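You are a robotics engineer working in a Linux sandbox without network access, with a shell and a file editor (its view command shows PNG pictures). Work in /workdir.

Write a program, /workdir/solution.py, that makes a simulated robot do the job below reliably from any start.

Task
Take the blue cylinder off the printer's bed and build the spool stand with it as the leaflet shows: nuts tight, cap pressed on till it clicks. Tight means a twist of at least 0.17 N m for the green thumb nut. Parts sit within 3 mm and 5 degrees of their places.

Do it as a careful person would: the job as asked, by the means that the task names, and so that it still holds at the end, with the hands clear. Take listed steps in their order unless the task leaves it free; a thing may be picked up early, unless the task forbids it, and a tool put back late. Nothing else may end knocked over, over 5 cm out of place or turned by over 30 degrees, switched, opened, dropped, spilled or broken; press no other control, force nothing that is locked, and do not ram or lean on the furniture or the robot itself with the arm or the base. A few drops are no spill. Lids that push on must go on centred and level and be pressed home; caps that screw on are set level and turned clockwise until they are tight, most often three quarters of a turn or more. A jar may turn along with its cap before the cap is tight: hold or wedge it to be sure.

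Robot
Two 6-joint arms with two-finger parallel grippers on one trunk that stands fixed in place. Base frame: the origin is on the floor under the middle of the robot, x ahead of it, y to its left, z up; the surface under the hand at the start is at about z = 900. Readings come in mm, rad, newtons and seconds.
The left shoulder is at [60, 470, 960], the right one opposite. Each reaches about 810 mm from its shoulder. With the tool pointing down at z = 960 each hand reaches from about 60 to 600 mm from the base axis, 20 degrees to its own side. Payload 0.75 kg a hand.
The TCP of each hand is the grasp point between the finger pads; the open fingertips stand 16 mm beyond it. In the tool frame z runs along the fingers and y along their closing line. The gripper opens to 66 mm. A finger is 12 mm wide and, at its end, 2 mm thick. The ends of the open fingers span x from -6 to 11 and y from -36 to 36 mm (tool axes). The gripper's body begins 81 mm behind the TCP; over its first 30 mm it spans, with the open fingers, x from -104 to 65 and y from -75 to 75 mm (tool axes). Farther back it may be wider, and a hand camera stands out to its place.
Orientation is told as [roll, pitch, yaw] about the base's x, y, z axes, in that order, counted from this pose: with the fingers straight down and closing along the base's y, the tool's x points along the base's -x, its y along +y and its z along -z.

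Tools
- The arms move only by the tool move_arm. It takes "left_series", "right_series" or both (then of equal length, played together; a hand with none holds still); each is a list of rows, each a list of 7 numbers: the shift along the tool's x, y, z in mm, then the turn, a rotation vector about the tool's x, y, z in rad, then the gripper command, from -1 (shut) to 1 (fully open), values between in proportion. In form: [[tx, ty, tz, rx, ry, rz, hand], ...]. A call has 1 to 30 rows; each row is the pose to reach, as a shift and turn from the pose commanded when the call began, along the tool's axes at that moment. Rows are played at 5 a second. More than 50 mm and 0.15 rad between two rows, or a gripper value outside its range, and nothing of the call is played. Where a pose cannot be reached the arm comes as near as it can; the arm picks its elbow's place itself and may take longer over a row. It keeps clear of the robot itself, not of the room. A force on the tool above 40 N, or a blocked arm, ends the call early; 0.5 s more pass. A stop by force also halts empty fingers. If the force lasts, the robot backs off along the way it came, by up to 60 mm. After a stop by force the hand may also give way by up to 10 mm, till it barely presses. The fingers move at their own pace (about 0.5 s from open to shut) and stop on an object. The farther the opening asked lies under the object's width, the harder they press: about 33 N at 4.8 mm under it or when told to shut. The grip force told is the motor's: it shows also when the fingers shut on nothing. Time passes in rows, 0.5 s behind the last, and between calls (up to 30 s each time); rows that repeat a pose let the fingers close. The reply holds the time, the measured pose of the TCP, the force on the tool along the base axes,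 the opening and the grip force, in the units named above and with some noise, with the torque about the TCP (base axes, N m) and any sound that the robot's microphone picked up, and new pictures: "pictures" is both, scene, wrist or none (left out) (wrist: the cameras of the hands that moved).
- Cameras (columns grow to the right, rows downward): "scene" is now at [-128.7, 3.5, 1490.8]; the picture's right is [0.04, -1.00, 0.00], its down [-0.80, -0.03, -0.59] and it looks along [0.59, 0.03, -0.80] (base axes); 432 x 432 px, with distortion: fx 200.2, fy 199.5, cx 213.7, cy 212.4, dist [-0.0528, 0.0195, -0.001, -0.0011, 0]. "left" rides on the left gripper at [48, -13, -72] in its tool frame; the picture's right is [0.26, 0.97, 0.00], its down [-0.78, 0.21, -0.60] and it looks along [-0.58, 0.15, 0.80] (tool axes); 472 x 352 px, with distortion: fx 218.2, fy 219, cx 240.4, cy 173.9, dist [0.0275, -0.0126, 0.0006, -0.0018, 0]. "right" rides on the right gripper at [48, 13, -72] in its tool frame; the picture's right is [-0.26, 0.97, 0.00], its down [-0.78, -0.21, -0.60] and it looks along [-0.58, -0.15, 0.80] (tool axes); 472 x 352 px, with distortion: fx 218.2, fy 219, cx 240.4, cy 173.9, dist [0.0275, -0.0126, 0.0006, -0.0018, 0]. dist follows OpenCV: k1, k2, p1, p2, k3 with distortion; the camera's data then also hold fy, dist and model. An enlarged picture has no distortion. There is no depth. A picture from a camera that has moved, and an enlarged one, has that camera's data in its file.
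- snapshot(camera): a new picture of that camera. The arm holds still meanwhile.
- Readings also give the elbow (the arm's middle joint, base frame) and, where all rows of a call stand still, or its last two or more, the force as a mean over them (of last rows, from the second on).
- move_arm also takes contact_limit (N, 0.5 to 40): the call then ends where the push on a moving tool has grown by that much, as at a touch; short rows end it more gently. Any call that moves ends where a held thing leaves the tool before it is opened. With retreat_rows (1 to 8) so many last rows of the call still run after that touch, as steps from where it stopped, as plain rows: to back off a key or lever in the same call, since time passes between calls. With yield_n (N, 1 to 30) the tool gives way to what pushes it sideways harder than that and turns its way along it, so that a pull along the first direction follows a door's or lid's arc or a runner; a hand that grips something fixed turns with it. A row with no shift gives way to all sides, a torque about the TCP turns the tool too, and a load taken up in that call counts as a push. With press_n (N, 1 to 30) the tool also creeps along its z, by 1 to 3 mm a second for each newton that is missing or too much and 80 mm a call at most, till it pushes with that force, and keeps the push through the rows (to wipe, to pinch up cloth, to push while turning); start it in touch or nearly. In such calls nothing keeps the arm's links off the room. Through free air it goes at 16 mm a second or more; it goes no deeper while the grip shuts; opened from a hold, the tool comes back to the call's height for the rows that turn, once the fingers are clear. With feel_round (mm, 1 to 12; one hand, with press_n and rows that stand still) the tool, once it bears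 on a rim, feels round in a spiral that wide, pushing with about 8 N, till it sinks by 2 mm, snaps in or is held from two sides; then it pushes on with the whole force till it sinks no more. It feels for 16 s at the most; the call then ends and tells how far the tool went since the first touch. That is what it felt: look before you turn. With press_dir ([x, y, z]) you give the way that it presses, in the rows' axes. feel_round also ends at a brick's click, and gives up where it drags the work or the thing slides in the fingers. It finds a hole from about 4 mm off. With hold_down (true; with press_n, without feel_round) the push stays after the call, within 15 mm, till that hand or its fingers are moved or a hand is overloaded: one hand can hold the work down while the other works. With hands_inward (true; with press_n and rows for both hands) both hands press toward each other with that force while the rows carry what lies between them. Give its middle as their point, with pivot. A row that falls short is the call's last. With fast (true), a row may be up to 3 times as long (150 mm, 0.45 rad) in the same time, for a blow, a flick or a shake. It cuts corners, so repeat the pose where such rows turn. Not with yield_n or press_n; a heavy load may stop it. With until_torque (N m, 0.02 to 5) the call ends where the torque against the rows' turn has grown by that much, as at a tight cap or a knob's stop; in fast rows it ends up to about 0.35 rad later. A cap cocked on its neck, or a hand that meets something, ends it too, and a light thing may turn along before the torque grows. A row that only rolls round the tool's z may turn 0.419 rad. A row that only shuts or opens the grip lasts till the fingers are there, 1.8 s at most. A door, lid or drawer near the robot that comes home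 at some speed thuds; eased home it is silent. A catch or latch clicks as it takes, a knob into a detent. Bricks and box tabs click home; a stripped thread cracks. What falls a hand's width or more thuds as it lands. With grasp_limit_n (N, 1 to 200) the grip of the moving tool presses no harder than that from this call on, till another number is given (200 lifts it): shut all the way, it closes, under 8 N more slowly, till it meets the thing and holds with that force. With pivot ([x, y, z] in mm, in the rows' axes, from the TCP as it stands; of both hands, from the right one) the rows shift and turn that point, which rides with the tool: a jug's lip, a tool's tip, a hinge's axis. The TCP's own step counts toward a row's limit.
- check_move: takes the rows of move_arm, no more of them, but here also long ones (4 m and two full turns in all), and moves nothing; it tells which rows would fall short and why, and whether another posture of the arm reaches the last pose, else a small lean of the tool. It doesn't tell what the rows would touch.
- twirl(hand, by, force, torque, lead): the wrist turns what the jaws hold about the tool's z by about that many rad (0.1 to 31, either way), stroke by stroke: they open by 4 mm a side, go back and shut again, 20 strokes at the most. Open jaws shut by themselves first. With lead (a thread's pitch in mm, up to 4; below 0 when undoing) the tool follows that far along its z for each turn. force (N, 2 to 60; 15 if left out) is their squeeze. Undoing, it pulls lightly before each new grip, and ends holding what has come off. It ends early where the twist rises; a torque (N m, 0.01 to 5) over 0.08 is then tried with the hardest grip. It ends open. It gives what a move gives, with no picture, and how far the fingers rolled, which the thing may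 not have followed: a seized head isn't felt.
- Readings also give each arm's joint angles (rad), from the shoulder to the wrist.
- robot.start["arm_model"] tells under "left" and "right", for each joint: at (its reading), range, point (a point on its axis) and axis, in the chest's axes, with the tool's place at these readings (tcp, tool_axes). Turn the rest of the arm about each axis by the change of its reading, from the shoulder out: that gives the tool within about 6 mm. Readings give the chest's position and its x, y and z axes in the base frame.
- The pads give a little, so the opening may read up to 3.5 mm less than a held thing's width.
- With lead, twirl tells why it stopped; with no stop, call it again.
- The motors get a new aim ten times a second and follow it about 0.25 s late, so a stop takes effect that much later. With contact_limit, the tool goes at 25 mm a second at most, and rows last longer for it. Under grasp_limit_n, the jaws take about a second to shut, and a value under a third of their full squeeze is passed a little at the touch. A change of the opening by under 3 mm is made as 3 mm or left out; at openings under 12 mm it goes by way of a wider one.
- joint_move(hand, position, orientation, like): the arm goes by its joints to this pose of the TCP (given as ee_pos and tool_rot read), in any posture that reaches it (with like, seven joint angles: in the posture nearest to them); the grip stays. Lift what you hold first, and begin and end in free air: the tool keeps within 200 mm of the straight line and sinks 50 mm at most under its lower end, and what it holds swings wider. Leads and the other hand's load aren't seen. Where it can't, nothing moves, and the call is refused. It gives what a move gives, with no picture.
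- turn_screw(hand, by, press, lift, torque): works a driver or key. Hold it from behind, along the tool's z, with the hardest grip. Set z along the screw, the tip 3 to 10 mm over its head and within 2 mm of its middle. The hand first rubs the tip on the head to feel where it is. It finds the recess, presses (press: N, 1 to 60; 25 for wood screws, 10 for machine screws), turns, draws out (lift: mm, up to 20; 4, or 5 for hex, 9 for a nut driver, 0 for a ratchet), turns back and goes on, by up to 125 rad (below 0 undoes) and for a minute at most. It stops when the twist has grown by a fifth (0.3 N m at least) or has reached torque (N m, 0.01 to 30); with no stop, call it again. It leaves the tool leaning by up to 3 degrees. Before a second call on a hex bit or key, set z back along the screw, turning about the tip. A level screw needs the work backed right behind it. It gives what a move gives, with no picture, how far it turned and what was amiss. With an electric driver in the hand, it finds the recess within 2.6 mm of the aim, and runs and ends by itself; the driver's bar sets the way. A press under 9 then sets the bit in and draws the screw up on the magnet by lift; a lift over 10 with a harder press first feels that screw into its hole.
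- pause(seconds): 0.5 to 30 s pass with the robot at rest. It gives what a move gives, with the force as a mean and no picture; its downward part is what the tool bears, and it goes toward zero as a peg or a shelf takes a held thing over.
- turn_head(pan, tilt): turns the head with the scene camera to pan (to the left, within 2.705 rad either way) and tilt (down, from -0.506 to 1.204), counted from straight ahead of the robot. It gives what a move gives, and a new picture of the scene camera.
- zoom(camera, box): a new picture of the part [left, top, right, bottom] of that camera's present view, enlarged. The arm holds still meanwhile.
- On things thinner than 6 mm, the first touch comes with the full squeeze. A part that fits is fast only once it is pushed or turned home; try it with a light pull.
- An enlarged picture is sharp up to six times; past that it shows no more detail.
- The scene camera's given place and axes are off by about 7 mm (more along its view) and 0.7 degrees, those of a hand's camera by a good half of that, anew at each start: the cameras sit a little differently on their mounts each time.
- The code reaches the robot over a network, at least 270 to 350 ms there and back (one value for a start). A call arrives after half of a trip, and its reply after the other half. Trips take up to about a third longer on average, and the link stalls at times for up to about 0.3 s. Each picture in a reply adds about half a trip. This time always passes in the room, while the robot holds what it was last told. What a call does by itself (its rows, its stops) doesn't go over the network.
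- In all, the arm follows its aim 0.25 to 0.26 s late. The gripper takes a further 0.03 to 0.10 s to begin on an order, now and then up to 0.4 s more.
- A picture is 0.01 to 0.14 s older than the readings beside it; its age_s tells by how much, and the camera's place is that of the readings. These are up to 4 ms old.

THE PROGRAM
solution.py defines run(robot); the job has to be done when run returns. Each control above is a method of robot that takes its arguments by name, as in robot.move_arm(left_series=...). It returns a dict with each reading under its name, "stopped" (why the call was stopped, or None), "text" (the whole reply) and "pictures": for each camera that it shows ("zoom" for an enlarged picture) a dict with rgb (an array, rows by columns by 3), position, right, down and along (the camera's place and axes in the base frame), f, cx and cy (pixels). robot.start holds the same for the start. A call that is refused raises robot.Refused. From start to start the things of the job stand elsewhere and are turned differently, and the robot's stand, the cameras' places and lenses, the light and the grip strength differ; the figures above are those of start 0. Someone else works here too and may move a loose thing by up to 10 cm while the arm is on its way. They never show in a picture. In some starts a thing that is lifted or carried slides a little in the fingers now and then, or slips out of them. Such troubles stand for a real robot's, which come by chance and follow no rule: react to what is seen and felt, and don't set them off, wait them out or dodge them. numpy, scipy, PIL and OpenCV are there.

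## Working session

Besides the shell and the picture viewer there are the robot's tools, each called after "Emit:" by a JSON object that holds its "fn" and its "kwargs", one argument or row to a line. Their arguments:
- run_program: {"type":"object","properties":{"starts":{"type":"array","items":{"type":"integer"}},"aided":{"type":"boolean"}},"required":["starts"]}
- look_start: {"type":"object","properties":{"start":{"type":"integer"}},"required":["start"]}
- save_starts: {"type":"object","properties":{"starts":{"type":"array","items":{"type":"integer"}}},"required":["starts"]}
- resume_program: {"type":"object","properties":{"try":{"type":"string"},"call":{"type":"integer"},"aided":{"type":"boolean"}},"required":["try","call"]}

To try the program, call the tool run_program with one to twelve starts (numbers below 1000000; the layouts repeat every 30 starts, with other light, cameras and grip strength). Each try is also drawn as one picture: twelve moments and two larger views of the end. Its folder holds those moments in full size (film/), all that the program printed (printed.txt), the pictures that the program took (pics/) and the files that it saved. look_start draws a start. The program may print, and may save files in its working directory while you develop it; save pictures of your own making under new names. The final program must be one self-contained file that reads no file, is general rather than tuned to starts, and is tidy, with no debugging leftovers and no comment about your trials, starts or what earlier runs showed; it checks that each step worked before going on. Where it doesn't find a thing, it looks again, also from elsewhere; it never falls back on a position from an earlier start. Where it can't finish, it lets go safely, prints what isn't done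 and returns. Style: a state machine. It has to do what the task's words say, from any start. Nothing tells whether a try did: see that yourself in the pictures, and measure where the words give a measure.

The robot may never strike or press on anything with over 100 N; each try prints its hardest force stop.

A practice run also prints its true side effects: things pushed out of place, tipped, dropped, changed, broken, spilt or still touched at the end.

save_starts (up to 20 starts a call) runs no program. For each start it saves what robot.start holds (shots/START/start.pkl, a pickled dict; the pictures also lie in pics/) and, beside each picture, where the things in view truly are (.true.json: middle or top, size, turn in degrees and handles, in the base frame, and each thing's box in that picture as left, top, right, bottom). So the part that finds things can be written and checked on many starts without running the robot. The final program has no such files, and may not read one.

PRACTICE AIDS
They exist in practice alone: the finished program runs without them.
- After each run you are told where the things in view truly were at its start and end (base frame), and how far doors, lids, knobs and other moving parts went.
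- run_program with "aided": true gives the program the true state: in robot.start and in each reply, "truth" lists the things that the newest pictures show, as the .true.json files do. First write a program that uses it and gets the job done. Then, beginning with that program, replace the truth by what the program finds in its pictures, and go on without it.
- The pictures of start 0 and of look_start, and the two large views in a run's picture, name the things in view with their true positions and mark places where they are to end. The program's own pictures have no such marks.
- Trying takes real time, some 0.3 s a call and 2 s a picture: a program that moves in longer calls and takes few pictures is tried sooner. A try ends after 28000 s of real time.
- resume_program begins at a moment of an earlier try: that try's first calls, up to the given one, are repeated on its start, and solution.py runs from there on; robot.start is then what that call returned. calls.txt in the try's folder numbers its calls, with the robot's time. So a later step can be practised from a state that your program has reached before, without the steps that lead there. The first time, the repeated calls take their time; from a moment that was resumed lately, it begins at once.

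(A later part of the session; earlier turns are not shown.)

```bash
cd /workdir && cat src/70_job.py
```

```text
# ---------------------------------------------------------------- the job

@dataclass
class Step:
    """One picture of the leaflet. Heights are those of the part's underside over the bench.

    The part comes down from the top, meets the guide at the entry, slides down to where it lands,
    and is turned or pressed from there to its seat.
    """
    words: str
    kind: str
    guide: str
    top: float
    entry: float
    lands: float
    seat: float
    play: float
    x: float = 0.0
    part: str = None
    placed: bool = False
    done: bool = False


SHAFT_TOP, HOVER, ARRIVAL = PLATE_TOP + CYLINDER_HEIGHT, 5.0, 14.0
NUT_SEAT, THREAD_PITCH, TIGHT_TWIST = PLATE_TOP + POST_HEIGHT, 1.0, 0.17
IN_HAND = np.array([0.6, 0.6, 0.6, 0.015, 0.015, 0.015])
SLID = np.array([5, 5, 5, 0.12, 0.12, 0.12])
LANDED = np.array([1.5, 1.5, 3, 0.02, 0.02, 0.02])
HOLDS = [(x, y, PLATE_TOP) for x in (-76, -45, 45, 76) for y in (-42, 42)]
CALIBRATION_LOOKS = ((0, 0.45, 250), (-0.9, 0.6, 170), (0, 0.2, 130), (0.9, 0.6, 170), (0, 0.65, 110))
TRIES_PER_STEP = 6


class Job:
    """The state machine: each state is a method that returns the next one."""

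    def __init__(self, robot):
        self.rig = Rig(robot)
        self.belief, self.arms, self.scout = self.rig.belief, self.rig.arms, Scout(self.rig)
        self.steps = [
            Step("cylinder in the ring", "cylinder", "base", 72, RING_TOP, PLATE_TOP, PLATE_TOP, 1.0),
            Step("clamp on the studs", "clamp", "base", 138, STUD_TOP, PLATE_TOP, PLATE_TOP, 0.6),
            Step("first nut tight", "nut", "base", 76, STUD_TOP, 52, NUT_SEAT, 0.6, -STUD_X),
            Step("second nut tight", "nut", "base", 76, STUD_TOP, 52, NUT_SEAT, 0.6, STUD_X),
            Step("bearing on the shaft", "bearing", "cylinder", SHAFT_TOP + HOVER, SHAFT_TOP, 64, 64, 1.0),
            Step("platter on the shaft", "platter", "cylinder", SHAFT_TOP + HOVER, SHAFT_TOP, 76, 76, 0.8),
            Step("cap pressed on", "cap", "cylinder", SHAFT_TOP + HOVER, SHAFT_TOP, 138, 132, 0.8)]
        self.step, self.arm, self.plan, self.heading = self.steps[0], self.arms["right"], None, 0
        self.uncalibrated = list(self.arms.values())
        self.setbacks = 0

    def run(self):
        state = self.survey
        while state:
            try:
                state = state()
            except Setback as setback:
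                print(f"{self.step.words}: {setback}")
                self.setbacks += 1
                state = self.recover if self.setbacks < TRIES_PER_STEP else self.finish

    # ---- states

    def survey(self):
        for arm in self.arms.values():
            arm.swing_to_rest()
        self.rig.face_table()
        self.scout.glance(["leaflet", "printer", "base", "platter", "clamp", "bearing", "cap", "nut a", "nut b",
                           "cylinder"])
        return self.choose

    def choose(self):
        """Picks the next step of the leaflet, with the part, arm and grip for it."""
        if self.step.done:
            if self.step is self.steps[-1]:
                return self.finish
            self.step, self.setbacks = next(step for step in self.steps if not step.done), 0
        step = self.step
        if self.missing():
            return self.search
        if self.uncalibrated:
            return self.calibrate
        if self.arm.held:
            return self.bring
        if step.placed:
            return self.check
        self.plan = min(self.transfer(part, self.belief.pose(part)) for part in self.parts())
        if self.plan.cost == np.inf:
            self.plan = min((plan_transfer(self.rig, part, self.belief.pose(part), layover, 35)
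                             for part in self.parts() for layover in self.layovers(part)), default=Plan())
        if self.plan.cost == np.inf:
            self.belief.forget(self.parts()[0])
            raise Setback("no arm can get at the part")
        self.use(self.plan.side)
        return self.take

    def search(self):
        name = self.missing()
        if self.scout.find(name):
            return self.choose
        print(f"The {kind_of(name)} is nowhere to be seen.")
        return self.finish

    def calibrate(self):
        """Looks at the base from several sides, which tells the errors of an arm's joints and camera."""
        arm = self.use(self.uncalibrated[0].side)
        for look in CALIBRATION_LOOKS:
            pose = Room(self.rig, arm.side).vantage(self.belief.place("base"), *look)
            if pose is not None:
                arm.move(arm.solve(pose))
                if not self.belief.see(self.rig.views([arm.camera], ["base"]), "base"):
                    arm.rest()
                    self.see_stand(self.rig.views([SCENE], ["base"]))
        self.uncalibrated.pop(0)
        return self.choose

    def take(self):
        arm, plan, belief, part = self.arm, self.plan, self.belief, self.plan.part
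        planned = plan.tool(belief.pose(part))
        arm.grip = jaw_room(part)
        arm.move(arm.solve(way_in(planned)))
        for distance in (22, 0):
            belief.loosen(part, NUDGED)
            if not belief.see(self.rig.views([arm.camera], [part], 16), part, 3 * NUDGED) \
                    and not self.scout.find_nearby(part, [arm.camera, SCENE]):
                raise Setback("the part is no longer where it was")
            grasp = plan.tool(belief.pose(part))
            if (apart(planned, grasp) > (14, 0.2)).any():
                arm.glide(way_in(planned))
                return self.choose
            arm.glide(backed(grasp, distance), push=None if distance else 0)
        arm.settle(grasp, 1.5, 2.5, 2)
        arm.open_to(0)
        self.step.part = arm.held = part
        belief.loosen(part, NUDGED)
        belief.attach(part, arm.side)
        if not self.holds():
            raise Setback("the fingers did not close on the part")
        for pose in way_out(arm.pose):
            arm.glide(pose)
        belief.loosen(part, 2 * IN_HAND)
        belief.see(self.rig.views([arm.camera], [part]), part, SLID)
        return self.bring

    def bring(self):
        """Carries the part to the top of its guide."""
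        arm, step = self.arm, self.step
        room = Room(self.rig, arm.side, ignore=[arm.held])
        ends = [arm.holding(pose) for pose in headings(arm.side, arm.held, self.seat(step.lands))]
        if self.off_axis() < 25 and self.height() < step.top:
            arm.glide(raised(arm.pose, step.top - self.height()))
        _, self.heading = room.best([(end, raised(end, step.top + ARRIVAL - step.lands)) for end in ends], arm.opening + 8)
        if self.heading is None:
            return self.set_aside
        arm.move(arm.solve(self.carrying(step.top + ARRIVAL)))
        return self.fit

    def fit(self):
        """Lines the part up with its guide, lowers it and lets it go."""
        arm, step = self.arm, self.step
        if step.top > step.entry + HOVER:
            self.line_up(step.top, 2.0)
            arm.glide(self.carrying(step.entry + HOVER + 2))
        self.line_up(step.entry + HOVER, step.play)
        if self.lower() > max(step.entry - 3, step.lands + 6):
            raise Setback("the part does not go onto its guide")
        self.let_go()
        step.placed = True
        return self.check

    def check(self):
        """Measures whether the part has come to lie where it should."""
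        step, belief, part = self.step, self.belief, self.step.part
        views = self.rig.views([SCENE, self.arm.camera], self.stand() + [part])
        if part == "clamp":
            belief.put("cylinder", "base", frame(UP * PLATE_TOP), (0.7, 0.7, 0.2, 0.003, 0.003, 0.003))
        self.see_stand(views)
        left_at = belief.relative(part, "base")[0]
        for guess in (inverse(belief.pose("base")) @ self.seat(step.lands), left_at):
            belief.put(part, "base", guess, LANDED)
            if belief.see(views, part, 2 * LANDED):
                break
        else:
            step.placed = False
            belief.forget(part)
            raise Setback("the part is not on the stand")
        if self.off_axis() > 3.5 or self.height() > step.lands + 3 or tilt_of(belief.pose(part)) > 0.06:
            step.placed = False
            belief.attach(part, None)
            raise Setback("the part has not gone down to its place")
        if step.lands > step.seat:
            return self.steady if step.kind == "nut" else self.press
        belief.pin(part, step.guide, self.seat(step.seat), (2 * step.play, 2 * step.play, 0.2, 0.003, 0.003))
        step.done = True
        return self.choose

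    def steady(self):
        """Brings one hand to the nut, while the other holds the base down so that it cannot turn along."""
        self.plan = plan_stroke(self.rig, self.step.part)
        if self.plan.cost == np.inf:
            raise Setback("no arm has room to turn the nut")
        arm, helper = self.arms[self.plan.side], self.arms[OTHER[self.plan.side]]
        postures = [arm.solve(self.at_nut(turn)) for turn in np.linspace(0, self.plan.sweep, 7)]
        hold = plan_press(self.rig, helper.side, "base", HOLDS, postures=postures)
        if hold.cost < np.inf:
            touch = hold.tool(self.belief.pose("base"))
            helper.grip = 0
            helper.move(helper.solve(raised(touch, 35)))
            helper.glide(raised(touch, 4))
            helper.glide(touch, pace=4, push=12)
        else:
            helper.rest()
        self.arm, arm.grip = arm, WIDTH["nut"] + 13
        arm.move(arm.solve(backed(self.at_nut(self.plan.sweep / 2), 40)))
        self.nut_gap()
        arm.glide(self.at_nut(self.plan.sweep / 2))
        self.stroke_back()
        return self.spin

    def spin(self):
        """Runs the nut down its stud in long strokes until it is just short of its seat."""
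        gap, advance = self.nut_gap(), self.plan.sweep / (2 * np.pi) * THREAD_PITCH
        while (strokes := int(min(gap - 0.5, 1.9) / advance)) > 0:
            for _ in range(strokes):
                self.stroke(self.plan.sweep, 0)
                self.stroke_back()
            expected, gap = gap - strokes * advance, self.nut_gap()
            if gap > expected + 1.2:
                raise Setback("the nut does not run down its stud")
            gap = (gap + expected) / 2
        return self.tighten

    def tighten(self):
        """Turns on in short strokes until the pads slip; the same stroke with open jaws gives the twist's zero."""
        sweep, twists = min(self.plan.sweep, 0.9), []
        for jaws in [WIDTH["nut"] + 13] + [0] * 16:
            self.stroke(sweep, jaws)
            twists.append(self.twist())
            self.stroke_back()
            twist = np.median(twists[-3:]) - np.median(twists[:max(1, len(twists) - 4)][:3])
            if len(twists) > 3 and twist > TIGHT_TWIST and min(twists[-3:]) - twists[0] > TIGHT_TWIST / 2:
                break
        if self.nut_gap() > 1.5 or twist < TIGHT_TWIST:
            raise Setback(f"the nut takes a twist of only {twist:.2f} N m")
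        self.stroke_back(self.plan.sweep / 2)
        for arm in self.arms.values():
            if not arm.resting:
                arm.back_off()
        self.step.done = True
        return self.choose

    def press(self):
        """Presses on the cap with the shut fingertips, harder and harder, until it clicks."""
        step, belief = self.step, self.belief
        self.plan = min(plan_press(self.rig, side, step.part, [UP * CAP_HEIGHT], [step.part, "cylinder", OTHER[side]])
                        for side in SIDES)
        if self.plan.cost == np.inf:
            raise Setback("no arm can get at the cap")
        arm = self.use(self.plan.side)
        arm.grip = FULL_OPENING
        arm.move(arm.solve(raised(self.plan.tool(belief.pose(step.part)), 35)))
        self.see_stand(self.rig.views([arm.camera], self.stand()))
        touch = self.plan.tool(belief.pose(step.part))
        arm.glide(raised(touch, 6), jaws=0)
        arm.settle(raised(touch, 5), 1.2)
        for force in (4, 10, 16, 22, 27, 32):
            sunk = np.clip(touch[2, 3] - arm.pose[2, 3], 0, step.entry - step.seat)
            arm.glide(raised(touch, -sunk - 1), pace=4, push=force)
            if "click" in self.rig.heard and force > 10:
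                break
        arm.glide(raised(touch, 35))
        arm.open_to(FULL_OPENING)
        return self.inspect

    def inspect(self):
        """With the hands clear, measures whether the cap sits home."""
        step = self.step
        self.scout.clear_view()
        self.belief.loosen(step.part, LANDED)
        views = self.rig.views([SCENE], self.stand())
        self.see_stand(views)
        if "click" not in self.rig.heard or self.height() > step.seat + 2.5:
            raise Setback("the cap has not clicked home")
        step.done = True
        return self.choose

    def set_aside(self):
        """Stands the part on a bare spot from where an arm can take it to the stand."""
        arm, part = self.arm, self.arm.held
        poses = [pose for layover in self.layovers(part) for pose in headings(arm.side, part, layover)]
        ends = [arm.holding(pose) for pose in poses]
        _, best = Room(self.rig, arm.side, [part]).best([(end, raised(end, 35)) for end in ends], jaw_room(part))
        if best is None:
            raise Setback("there is no place to set the part down")
        arm.move(arm.solve(raised(ends[best], 35)))
        arm.glide(raised(ends[best], -2), pace=6, push=0)
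        self.let_go()
        self.belief.put(part, None, poses[best], RESTING)
        return self.choose

    def recover(self):
        """After a setback: goes on with a part that is still in the hand, or else clears the hand."""
        arm = self.arm
        if SCENE not in self.belief.local:
            return self.survey
        if arm.held and self.holds():
            return self.choose
        if arm.held:
            self.belief.forget(arm.held)
            arm.held = None
        for arm in (arm, self.arms[OTHER[arm.side]]):
            if not arm.resting:
                arm.open_to(max(arm.opening + 10, arm.grip))
                arm.back_off()
        self.scout.clear_view()
        return self.choose

    def finish(self):
        """Puts down what is still held, takes the hands away and tells what is not done."""
        for action in [self.set_aside] * bool(self.arm.held) + [arm.rest for arm in self.arms.values()]:
            try:
                action()
            except Setback as setback:
                print(f"Clearing up: {setback}")
        undone = [step.words for step in self.steps if not step.done]
        print("Not done: " + ", ".join(undone) if undone else "The spool stand is built.")

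    # ---- parts and places

    def stand(self):
        return ["base"] + [name for name in self.belief.things() if self.belief.parent[name] == "base"]

    def wanted(self):
        """The names of the parts that would do for this step."""
        names = ("nut a", "nut b") if self.step.kind == "nut" else (self.step.kind,)
        return [self.step.part] if self.step.part else [name for name in names if name not in self.stand()]

    def parts(self):
        return [name for name in self.wanted() if name in self.belief.things()]

    def missing(self):
        needed = ["base"] + ["printer"] * (self.step.kind == "cylinder") + self.wanted()[:1] * (not self.parts())
        return next((name for name in needed if name not in self.belief.things()), None)

    def seat(self, height):
        """The upright pose at this height on the axis of the step's guide."""
        guide = self.belief.pose(self.step.guide)
        place = carry(guide, (self.step.x, 0, TABLE_Z + height - guide[2, 3]))
        return frame(place) @ turned(z=bearing_of(guide[:, 0]))

    def height(self):
        return self.belief.place(self.step.part)[2] - TABLE_Z

    def off_axis(self):
        return length(self.belief.place(self.step.part) - self.seat(self.height())[:3, 3])

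    def transfer(self, part, source):
        return plan_transfer(self.rig, part, source, self.seat(self.step.lands), self.step.top + ARRIVAL - self.step.lands)

    def layovers(self, part):
        """A few poses on the bare bench from which an arm can take the part to its seat."""
        turns = np.arange(4) * np.pi / 4 if part == "clamp" else [0]
        poses = (frame(spot) @ turned(z=turn) for spot in
                 self.scout.bare_spots(length(shape_of(part).skin[:, :2]).max() + 20) for turn in turns)
        return list(itertools.islice((pose for pose in poses if self.transfer(part, pose).cost < np.inf), 4))

    def see_stand(self, views):
        """Measures the stand anew, and finds it again if it has been pushed."""
        self.belief.loosen("base", NUDGED / 4)
        if not any([self.belief.see(views, name) for name in self.stand()]) \
                and not self.belief.see(views, "base", 3 * NUDGED) and not self.scout.find_nearby("base", [SCENE]):
            raise Setback("the stand is out of sight")

    def see_part_and_stand(self):
        part = self.arm.held
        views = self.rig.views([self.arm.camera, SCENE], self.stand() + [part])
        self.belief.loosen(part, IN_HAND)
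        if not self.belief.see(views, part, SLID):
            raise Setback("the part in the hand cannot be made out")
        self.see_stand(views)

    # ---- handling

    def use(self, side):
        """Makes this arm the working one, with the other out of its way."""
        for arm in self.arms.values():
            if arm.side != side:
                arm.rest()
        self.arm = self.arms[side]
        return self.arm

    def holds(self):
        return -4.5 < self.arm.opening - WIDTH[kind_of(self.arm.held)] < 2

    def carrying(self, height):
        """The pose of the tool that holds the part upright on the axis of its seat."""
        return self.arm.holding(headings(self.arm.side, self.arm.held, self.seat(height))[self.heading])

    def line_up(self, height, play):
        arm = self.arm
        for _ in range(3):
            self.see_part_and_stand()
            shift, turn = apart(arm.pose, self.carrying(self.height()))
            if shift > 25 or turn > 0.2:
                raise Setback("the part and the stand are far out of line")
            arm.settle(self.carrying(height), play)
            if shift < 3 + play and turn < 0.04:
                break

    def lower(self):
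        """Lowers the part in stages, circling under a light push where it catches; gives the height it gets to."""
        arm, step = self.arm, self.step
        first, last = step.entry - 7, step.lands - 2
        stages = [step.entry + HOVER, *np.linspace(first, last, 1 + int(np.ceil((first - last) / 12)))]
        for above, below in zip(stages, stages[1:]):
            goal, through = self.carrying(below), max(below + 4, step.lands + 2.5)
            arm.glide(goal, self.carrying(above), pace=5, push=0)
            for radius in (0.8, 1.6, 2.6):
                if self.height() > through:
                    ring = [frame(shift) @ goal for shift in circle(radius, 0, 10)]
                    arm.follow([arm.solve(pose) for pose in ring + ring[:1] + [goal]], push=0)
            if self.height() > through:
                arm.glide(self.carrying(self.height()), push=0)
                break
        return self.height()

    def let_go(self):
        arm = self.arm
        self.belief.attach(arm.held, None)
        arm.held = None
        arm.open_to(arm.opening + 13)
        arm.back_off()

    def at_nut(self, turn):
        return self.plan.tool(self.belief.pose(self.step.part), turn)

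    def stroke(self, sweep, jaws):
        """Sets the jaws and swings the hand clockwise about the nut's axis."""
        arm = self.arm
        arm.settle(self.at_nut(0), 2.2, 2.5, 2)
        turns = np.linspace(0, sweep, 2 + int(sweep / 0.135))[1:]
        arm.follow([arm.solve(self.at_nut(turn)) for turn in turns], push=0 if jaws else 1.5, jaws=jaws)
        if arm.opening < WIDTH["nut"] - 5:
            raise Setback("the fingers have lost the nut")

    def stroke_back(self, to=0.0):
        arm, middle = self.arm, self.plan.sweep / 2
        now = middle + wrapped(bearing_of(self.at_nut(middle)[:, 1]) - bearing_of(arm.pose[:, 1]))
        turns = np.linspace(now, to, 2 + int(abs(now - to) / 0.24))[1:]
        arm.follow([arm.solve(self.at_nut(turn)) for turn in turns], jaws=WIDTH["nut"] + 13, fast=True)

    def twist(self):
        """The torque on the hand about the nut's axis in N m, with the friction of the joints in it."""
        arm = self.arm
        lever = (arm.pose[:3, 3] - self.belief.place(self.step.part)) / 1000
        return (arm.reading("wrist_torque") + np.cross(lever, arm.reading("ft_force")))[2]

    def nut_gap(self):
        """Measures how far the nut still stands over its seat."""
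        belief, nut = self.belief, self.step.part
        belief.loosen("base", NUDGED / 2)
        belief.loosen(nut, (0.1, 0.1, 1, 0.005, 0.005, 0))
        views = list(filter(None, [self.rig.view(self.arm.camera, carry(belief.pose(nut), circle(45, -20, 8)))]))
        belief.see(views, "base")
        belief.see(views, "clamp")
        if not belief.see(views, nut, LANDED):
            raise Setback("the nut cannot be made out")
        return self.height() - self.step.seat


def run(robot):
    Job(robot).run()
```

```bash
cd /workdir && cat src/10_geometry.py src/50_arm.py
```

```text
"""Builds the spool stand: cylinder, clamp, two nuts, bearing, platter, cap.

The outlines of the parts are fitted to the pictures, and one Kalman filter turns the fits into
the places of the parts together with the errors of the joints and cameras. A state machine plans,
makes and checks one step of the leaflet after the other. Lengths are in mm, angles in rad.
"""
import itertools
from dataclasses import dataclass, field

import cv2
import numpy as np
from scipy.spatial.distance import cdist
from scipy.spatial.transform import Rotation

TABLE_Z = 900.0
SIDES, OTHER = ("left", "right"), {"left": "right", "right": "left"}
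UP = np.array([0.0, 0.0, 1.0])


class Setback(Exception):
    """A step did not work out, and the state machine has to take stock."""


# ---------------------------------------------------------------- poses

def frame(place=(0, 0, 0), axes=None):
    pose = np.eye(4)
    pose[:3, 3] = place
    if axes is not None:
        pose[:3, :3] = axes
    return pose


def turned(x=0.0, y=0.0, z=0.0):
    """The pose that is turned by this rotation vector."""
    return frame(axes=cv2.Rodrigues(np.array([x, y, z], float))[0])


def raised(pose, height):
    return frame(UP * height) @ pose


def inverse(pose):
    return frame(-pose[:3, :3].T @ pose[:3, 3], pose[:3, :3].T)


def carry(pose, points):
    return np.asarray(points) @ pose[:3, :3].T + pose[:3, 3]


def from_twist(twist):
    return frame(twist[:3]) @ turned(*twist[3:])


def to_twist(pose):
    return np.r_[pose[:3, 3], Rotation.from_matrix(pose[:3, :3]).as_rotvec()]


def blend(start, end, share):
    return start @ from_twist(share * to_twist(inverse(start) @ end))


def apart(start, end):
    """How far, and by how much of a turn, two poses differ."""
    return length(to_twist(inverse(start) @ end).reshape(2, 3))


def adjoint(pose):
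    """Takes a small twist from the pose's own axes to those of its parent."""
    axes = pose[:3, :3]
    return np.block([[axes, np.cross(pose[:3, 3], axes.T).T], [np.zeros((3, 3)), axes]])


def bearing_of(vector):
    return float(np.arctan2(vector[1], vector[0]))


def tilt_of(pose):
    return float(np.arccos(np.clip(pose[2, 2], -1, 1)))


def wrapped(angle, period=2 * np.pi):
    return (angle + period / 2) % period - period / 2


def length(vectors):
    return np.linalg.norm(vectors, axis=-1)


def circle(radius, height, count):
    angles = np.arange(count) * 2 * np.pi / count
    return np.c_[radius * np.cos(angles), radius * np.sin(angles), np.full(count, float(height))]


# ---------------------------------------------------------------- the arm's build

SHOULDER = {"left": np.array([60.0, 470.0, 960.0]), "right": np.array([60.0, -470.0, 960.0])}
UPPER_ARM, FOREARM, HAND, ELBOW_CRANK = 305.85, 300.0, 199.71, 0.196
JOINT_AXIS = (2, 1, 1, 2, 1, 2)
JOINT_LOW = np.array([-2.9, -1.6, 0.52, -1.42, -1.6, -2.85])
JOINT_HIGH = np.array([2.9, 1.17, 2.85, 1.42, 2.08, 2.85])
FULL_OPENING, FINGERTIP = 66.0, 16.0


def link_frames(side, q):
    """The frames of waist, shoulder, elbow, forearm, wrist and tool."""
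    waist = frame(SHOULDER[side]) @ turned(z=q[0])
    shoulder = waist @ turned(y=q[1])
    elbow = shoulder @ frame(UPPER_ARM * np.array([np.sin(ELBOW_CRANK), 0, np.cos(ELBOW_CRANK)])) @ turned(y=q[2])
    forearm = elbow @ frame(UP * FOREARM) @ turned(z=q[3])
    wrist = forearm @ turned(y=q[4])
    return waist, shoulder, elbow, forearm, wrist, wrist @ frame(UP * HAND) @ turned(z=q[5])


def tool_at(side, q):
    return link_frames(side, q)[-1]


def joint_twists(side, q):
    """How each joint moves the tool, as twists about the base's origin."""
    return np.array([np.r_[np.cross(link[:3, 3], link[:3, axis]), link[:3, axis]]
                     for link, axis in zip(link_frames(side, q), JOINT_AXIS)]).T


def joints_for(side, pose):
    """The joint angles for a pose of the tool, or None where it is out of reach."""
    wrist = pose[:3, 3] - HAND * pose[:3, 2] - SHOULDER[side]
    span = length(wrist)
    cosine = (span ** 2 - UPPER_ARM ** 2 - FOREARM ** 2) / (2 * UPPER_ARM * FOREARM)
    if abs(cosine) > 0.985:
        return None
    bend = np.arccos(cosine)
    upper = np.arccos(wrist[2] / span) - np.arctan2(FOREARM * np.sin(bend), UPPER_ARM + FOREARM * cosine)
    rest = (turned(z=bearing_of(wrist)) @ turned(y=upper + bend))[:3, :3].T @ pose[:3, :3]
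    roll = np.arctan(rest[1, 2] * rest[0, 2] / max(rest[0, 2] ** 2, 0.0025))
    rest = turned(z=-roll)[:3, :3] @ rest
    if abs(rest[1, 2]) > 0.02:
        return None
    return np.array([bearing_of(wrist), upper - ELBOW_CRANK, bend + ELBOW_CRANK, roll,
                     np.arctan2(rest[0, 2], rest[2, 2]), np.arctan2(rest[1, 0], rest[1, 1])])


def tool_pose(place, heading, lean):
    """Fingers that close level and across the heading, and lean from straight down towards it."""
    return frame(place) @ turned(z=heading) @ turned(y=np.pi - lean)


def heading_to(side, place):
    return bearing_of(np.asarray(place)[:2] - SHOULDER[side][:2])


def camera_mount(side):
    sign = 1 if side == "left" else -1
    axes = [[0.256 * sign, 0.9667, 0], [-0.7757, 0.2055 * sign, -0.5967], [-0.5768, 0.1528 * sign, 0.8025]]
    return frame((48.2, -12.9 * sign, -72), Rotation.from_matrix(np.transpose(axes)).as_matrix())


FINGER_BALLS = np.array([(x * sign, y, z, radius) for sign in (-1, 1) for x, y, z, radius in (
    (3, 1, 12, 4), (5, 3, 3, 5), (6, 5, -8, 7), (8, 7, -21, 9), (10, 9, -36, 12), (11, 10, -53, 13),
    (10, 10, -70, 13))], float)
PALM_BALLS = np.array([(x, y, -97, 16) for x in (-13, 13) for y in range(-60, 61, 20)]
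                      + [(x, y, z, 22) for x, z in ((-83, -103), (-52, -116)) for y in (-13, 13)]
                      + [(51, y, -78, 14) for y in (-13, 13)]
                      + [(0, 0, z, 36) for z in (-135, -168, -200)], float)


def finger_faces(opening):
    """For each finger the planes (normal, offset) that bound it, in the tool's frame."""
    half = opening / 2
    faces = np.array([(0, 0, 1, FINGERTIP + 1.5), (1, 0, 0.295, 12.5), (-1, 0, 0.295, 12.5),
                      (0, -1, 0, -half), (0, 1, 0.29, half + 9.5), (0, 0, -1, 75)])
    return faces, faces * (1, -1, 1, 1)


def body_balls(side, q, opening):
    """Balls (x, y, z, radius) that cover the fingers first, then the hand and the arm."""
    _, shoulder, elbow, forearm, _, tool = link_frames(side, q)
    finger = FINGER_BALLS + (0, opening / 2, 0, 0)
    hand = np.vstack([finger, finger * (1, -1, 1, 1), PALM_BALLS])
    return np.vstack([
        np.c_[carry(tool, hand[:, :3]), hand[:, 3]],
        np.c_[carry(forearm, [(-5, 0, -35), (-8, 0, -70)]), np.full(2, 40)],
        np.c_[carry(elbow, np.arange(0, 201, 33)[:, None] * UP), np.full(7, 30)],
        np.c_[np.linspace(shoulder[:3, 3], elbow[:3, 3], 6), np.full(6, 42)]])


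# ---------------------------------------------------------------- driving the robot

JOINT_SIGNS = {"left": np.array([-1, 1, 1, -1, 1, -1]), "right": np.ones(6)}
STIFFNESS = 1000 * np.array([43.0, 265.0, 227.0, 10.4, 37.0, 10.4])
ROWS_PER_CALL = 30
SCENE = "scene camera"
REST = {"left": np.array([-2.0, -0.12, 1.6, 0, 1.66, 0]), "right": np.array([-0.75, -0.25, 1.65, 0, 1.74, 0])}


def motor_lead(q, way):
    """How far each motor must be aimed past its angle against weight and friction, going this way."""
    hand = np.sin(q[1] + q[2] + q[4])
    arm = np.sin(q[1] + ELBOW_CRANK) + 0.65 * np.sin(q[1] + q[2]) + 0.15 * hand
    sag = np.array([0, -2.5 - 17.5 * arm, -6.5, 9 * np.sin(q[3]) * np.sin(q[4]), -2.7 * hand, 0])
    return (sag + way * np.array([3, 5.5 + 11 * arm, 8, 2.5, 3.4, 3.2])) / 1000


class Arm:
    """Drives one arm along true joint angles, aiming each motor ahead by what sag and friction take."""

    def __init__(self, rig, side):
        self.rig, self.belief, self.side, self.camera = rig, rig.belief, side, side + " camera"
        self.sag_trim, self.friction_trim = np.zeros(6), np.zeros(6)
        self.command, self.adrift = self.read_pose(), False
        self.grip = FULL_OPENING
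        self.held = None

    def reading(self, name):
        return np.array(self.rig.reply[f"{self.side}_{name}"], float)

    def read_pose(self):
        return frame(self.reading("ee_pos"), Rotation.from_euler("xyz", self.reading("tool_rot")).as_matrix()) \
            @ turned(y=np.pi)

    def read_joints(self):
        """The joint readings, sharpened by the finer reading of the tool's place."""
        q = np.delete(self.reading("joint angles"), 2) * JOINT_SIGNS[self.side]
        tool = tool_at(self.side, q)
        weights = np.array([10, 10, 10, 2000, 2000, 2000])
        slopes = weights[:, None] * adjoint(inverse(tool)) @ joint_twists(self.side, q)
        misses = weights * to_twist(inverse(tool) @ self.read_pose())
        return q + np.linalg.solve(slopes.T @ slopes + 2000 ** 2 * np.eye(6), slopes.T @ misses)

    @property
    def joints(self):
        return self.belief.joints(self.side)

    @property
    def pose(self):
        return self.belief.pose(self.side)

    @property
    def opening(self):
        return float(self.reading("opening"))

    def holding(self, pose):
        """The pose of the tool that has its part at this pose, spun so that the jaws close across it."""
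        hold = inverse(self.belief.local[self.held])
        spin = np.pi / 2 - bearing_of(hold[:, 1])
        return pose @ turned(z=spin if shape_of(self.held).round else spin - wrapped(spin, np.pi)) @ hold

    def solve(self, pose):
        q = joints_for(self.side, pose @ inverse(self.belief.local[self.side]))
        if q is None:
            raise Setback(f"a pose is out of the {self.side} arm's reach")
        return q

    def aim(self, q, way):
        return q - self.belief.zero[self.side] + motor_lead(q, way) + self.sag_trim + way * self.friction_trim

    def conclude(self, reply, command):
        """Notes what the motors now aim at; after a stop that has to be guessed from where the arm is."""
        why = reply["stopped"] or ("out of reach" in reply["text"] and "a row was out of reach")
        self.command = tool_at(self.side, self.aim(self.joints, 0)) if why else command
        if why:
            for arm in self.rig.arms.values():
                arm.adrift = True
            raise Setback(f"the {self.side} arm: {why}")

    def play(self, poses, **options):
        """Sends commanded poses as rows."""
        for first in range(0, len(poses), ROWS_PER_CALL):
            batch = poses[first:first + ROWS_PER_CALL]
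            rows = [[*map(float, to_twist(inverse(self.command) @ pose)), 2 * self.grip / FULL_OPENING - 1]
                    for pose in batch]
            self.conclude(self.rig.call("move_arm", **{self.side + "_series": rows}, **options), batch[-1])

    def open_to(self, opening):
        self.grip = min(opening, FULL_OPENING)
        self.play([self.command] * 2)

    def follow(self, path, pace=30.0, push=None, jaws=None, **options):
        """Sets the jaws, then goes through joint angles at a pace in mm a row.

        In touch with something it pushes down with so many newtons; in free air it learns from what it misses.
        """
        here, poses = self.joints, [self.command] * (1 if jaws is None else 2)
        self.grip = self.grip if jaws is None else min(jaws, FULL_OPENING)
        for q in path:
            way = np.clip((q - here) / 0.0008, -1, 1)
            here = np.where(abs(way) == 1, q, here)
            load = -(push or 0) * np.r_[UP, np.cross(tool_at(self.side, q)[:3, 3], UP)]
            give = load @ joint_twists(self.side, q) / STIFFNESS
            start, end = poses[-1], tool_at(self.side, self.aim(q, way) + give)
            shift, turn = apart(start, end)
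            count = int(max(shift / pace, turn / (0.3 if options.get("fast") else 0.148))) + 1
            poses += [blend(start, end, (k + 1) / count) for k in range(count)]
        self.play(poses[1:] + poses[-1:] * (push is None), **options)
        if push is None and path[-1][2] > 0.9 and not self.adrift:
            short = 0.15 * np.clip(path[-1] - self.joints, -0.005, 0.005) * (abs(way) == 1)
            self.sag_trim = np.clip(self.sag_trim + short, -0.006, 0.006)
            self.friction_trim = np.clip(self.friction_trim + way * short, -0.006, 0.006)

    def glide(self, goal, start=None, pace=15.0, **options):
        """Moves the tool along a straight line."""
        start = self.pose if start is None else start
        count = int(apart(start, goal)[0] / (0.9 * pace)) + 1
        self.follow([self.solve(blend(start, goal, (k + 1) / count)) for k in range(count)], pace, **options)

    def settle(self, goal, across, upright=2.5, tries=4):
        """Corrects the tool's pose until it is that near to the goal."""
        for _ in range(tries):
            miss = self.pose[:3, 3] - goal[:3, 3]
            if length(miss[:2]) < across and abs(miss[2]) < upright and apart(goal, self.pose)[1] < across / 40:
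                break
            self.glide(goal)

    def swing_to_rest(self):
        """Lets the robot go there by its joints, after which the motors' aim is known exactly."""
        aim = self.aim(REST[self.side], 0)
        pose = tool_at(self.side, aim)
        angles = Rotation.from_matrix((pose @ turned(y=np.pi))[:3, :3]).as_euler("xyz")
        like = np.insert(aim * JOINT_SIGNS[self.side], 2, 0)
        self.conclude(self.rig.call("joint_move", hand=self.side, position=pose[:3, 3].tolist(),
                                    orientation=angles.tolist(), like=like.tolist()), pose)
        self.adrift = False

    def path(self, corners):
        """Joint angles from here through these corners; the forearm is rolled level where the wrist is straight."""
        steps = (0.07, 0.07, 0.11, 0.12, 0.12, 0.12)
        path = np.vstack([np.linspace(a, b, 2 + int((abs(b - a) / steps).max()))[1:]
                          for a, b in zip([self.joints] + corners, corners)])
        reads = path[:-1] - self.belief.zero[self.side]
        roll = reads[:, 3] * np.clip((0.4 - abs(reads[:, 4])) / 0.25, 0, 1)
        path[:-1] += np.outer(roll, (0, 0, 0, -1, 0, 1))
        return path

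    def move(self, goal):
        """Takes the arm to these joint angles by a way that is clear of all known things."""
        self.follow(Room(self.rig, self.side, load=self.held).route(goal), pace=48)

    @property
    def resting(self):
        return abs(self.joints - REST[self.side]).max() < 0.2

    def rest(self):
        if not self.resting:
            self.move(REST[self.side])
        if self.adrift:
            self.swing_to_rest()

    def back_off(self):
        poses = (backed(self.pose, distance) for distance in (50, 35, 20))
        self.glide(next((pose for pose in poses if joints_for(self.side, backed(pose, 5)) is not None), self.pose))


class Rig:
    """The robot with its arms and cameras, and the belief that they feed."""

    def __init__(self, robot):
        self.robot, self.reply, self.belief = robot, robot.start, Belief()
        self.arms = {side: Arm(self, side) for side in SIDES}
        self.lenses = {name: View(name, picture) for name, picture in robot.start["pictures"].items()}
        self.heard = ""
        self.note(robot.start)

    def note(self, reply):
        self.reply = reply
        self.heard += reply.get("text", "")
        for side, arm in self.arms.items():
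            self.belief.arm_moved(side, arm.read_joints())
        return reply

    def call(self, control, **arguments):
        try:
            return self.note(getattr(self.robot, control)(**arguments))
        except self.robot.Refused as refusal:
            raise Setback(f"{control} was refused: {refusal}") from refusal

    def face_table(self):
        picture = self.call("turn_head", pan=0.0, tilt=0.7)["pictures"]["scene"]
        axes = Rotation.from_matrix(np.transpose([picture[axis] for axis in ("right", "down", "along")]))
        self.belief.put(SCENE, None, frame(picture["position"], axes.as_matrix()), (5, 5, 8, 0.01, 0.01, 0.01))

    def view(self, camera, points, margin=12.0):
        """An enlarged picture of these points, or None if the camera does not face them."""
        lens, to_camera = self.lenses[kind_of(camera)], inverse(self.belief.pose(camera))
        points = carry(to_camera, points)
        if not lens.sees(points).any():
            return None
        pixels = np.vstack([lens.pixels(points + (k, k, 0)) for k in (-margin, margin)]).clip(0, lens.size)
        half = lens.size * np.clip((np.ptp(pixels, axis=0) / lens.size).max(), 1 / 6, 1) / 2
        middle = np.clip((pixels.min(0) + pixels.max(0)) / 2, half, lens.size - half)
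        box = [int(round(edge)) for edge in (*(middle - half), *(middle + half))]
        picture = self.robot.zoom(camera=kind_of(camera), box=box)["pictures"]["zoom"]
        balls, wedges = [], []
        for arm in self.arms.values():
            hand = to_camera @ arm.pose
            for faces in finger_faces(arm.opening):
                normals = faces[:, :3] @ hand[:3, :3].T
                wedges.append(np.c_[normals, faces[:, 3] + normals @ hand[:3, 3]])
            if arm.camera != camera:
                balls.append(body_balls(arm.side, arm.joints, arm.opening)[2 * len(FINGER_BALLS):])
        balls = np.vstack(balls)
        return View(camera, picture, np.c_[carry(to_camera, balls[:, :3]), balls[:, 3] + 5], wedges)

    def views(self, cameras, names, margin=12.0):
        points = np.vstack([carry(self.belief.pose(name), shape_of(name).skin) for name in names])
        return list(filter(None, (self.view(camera, points, margin) for camera in cameras)))
```

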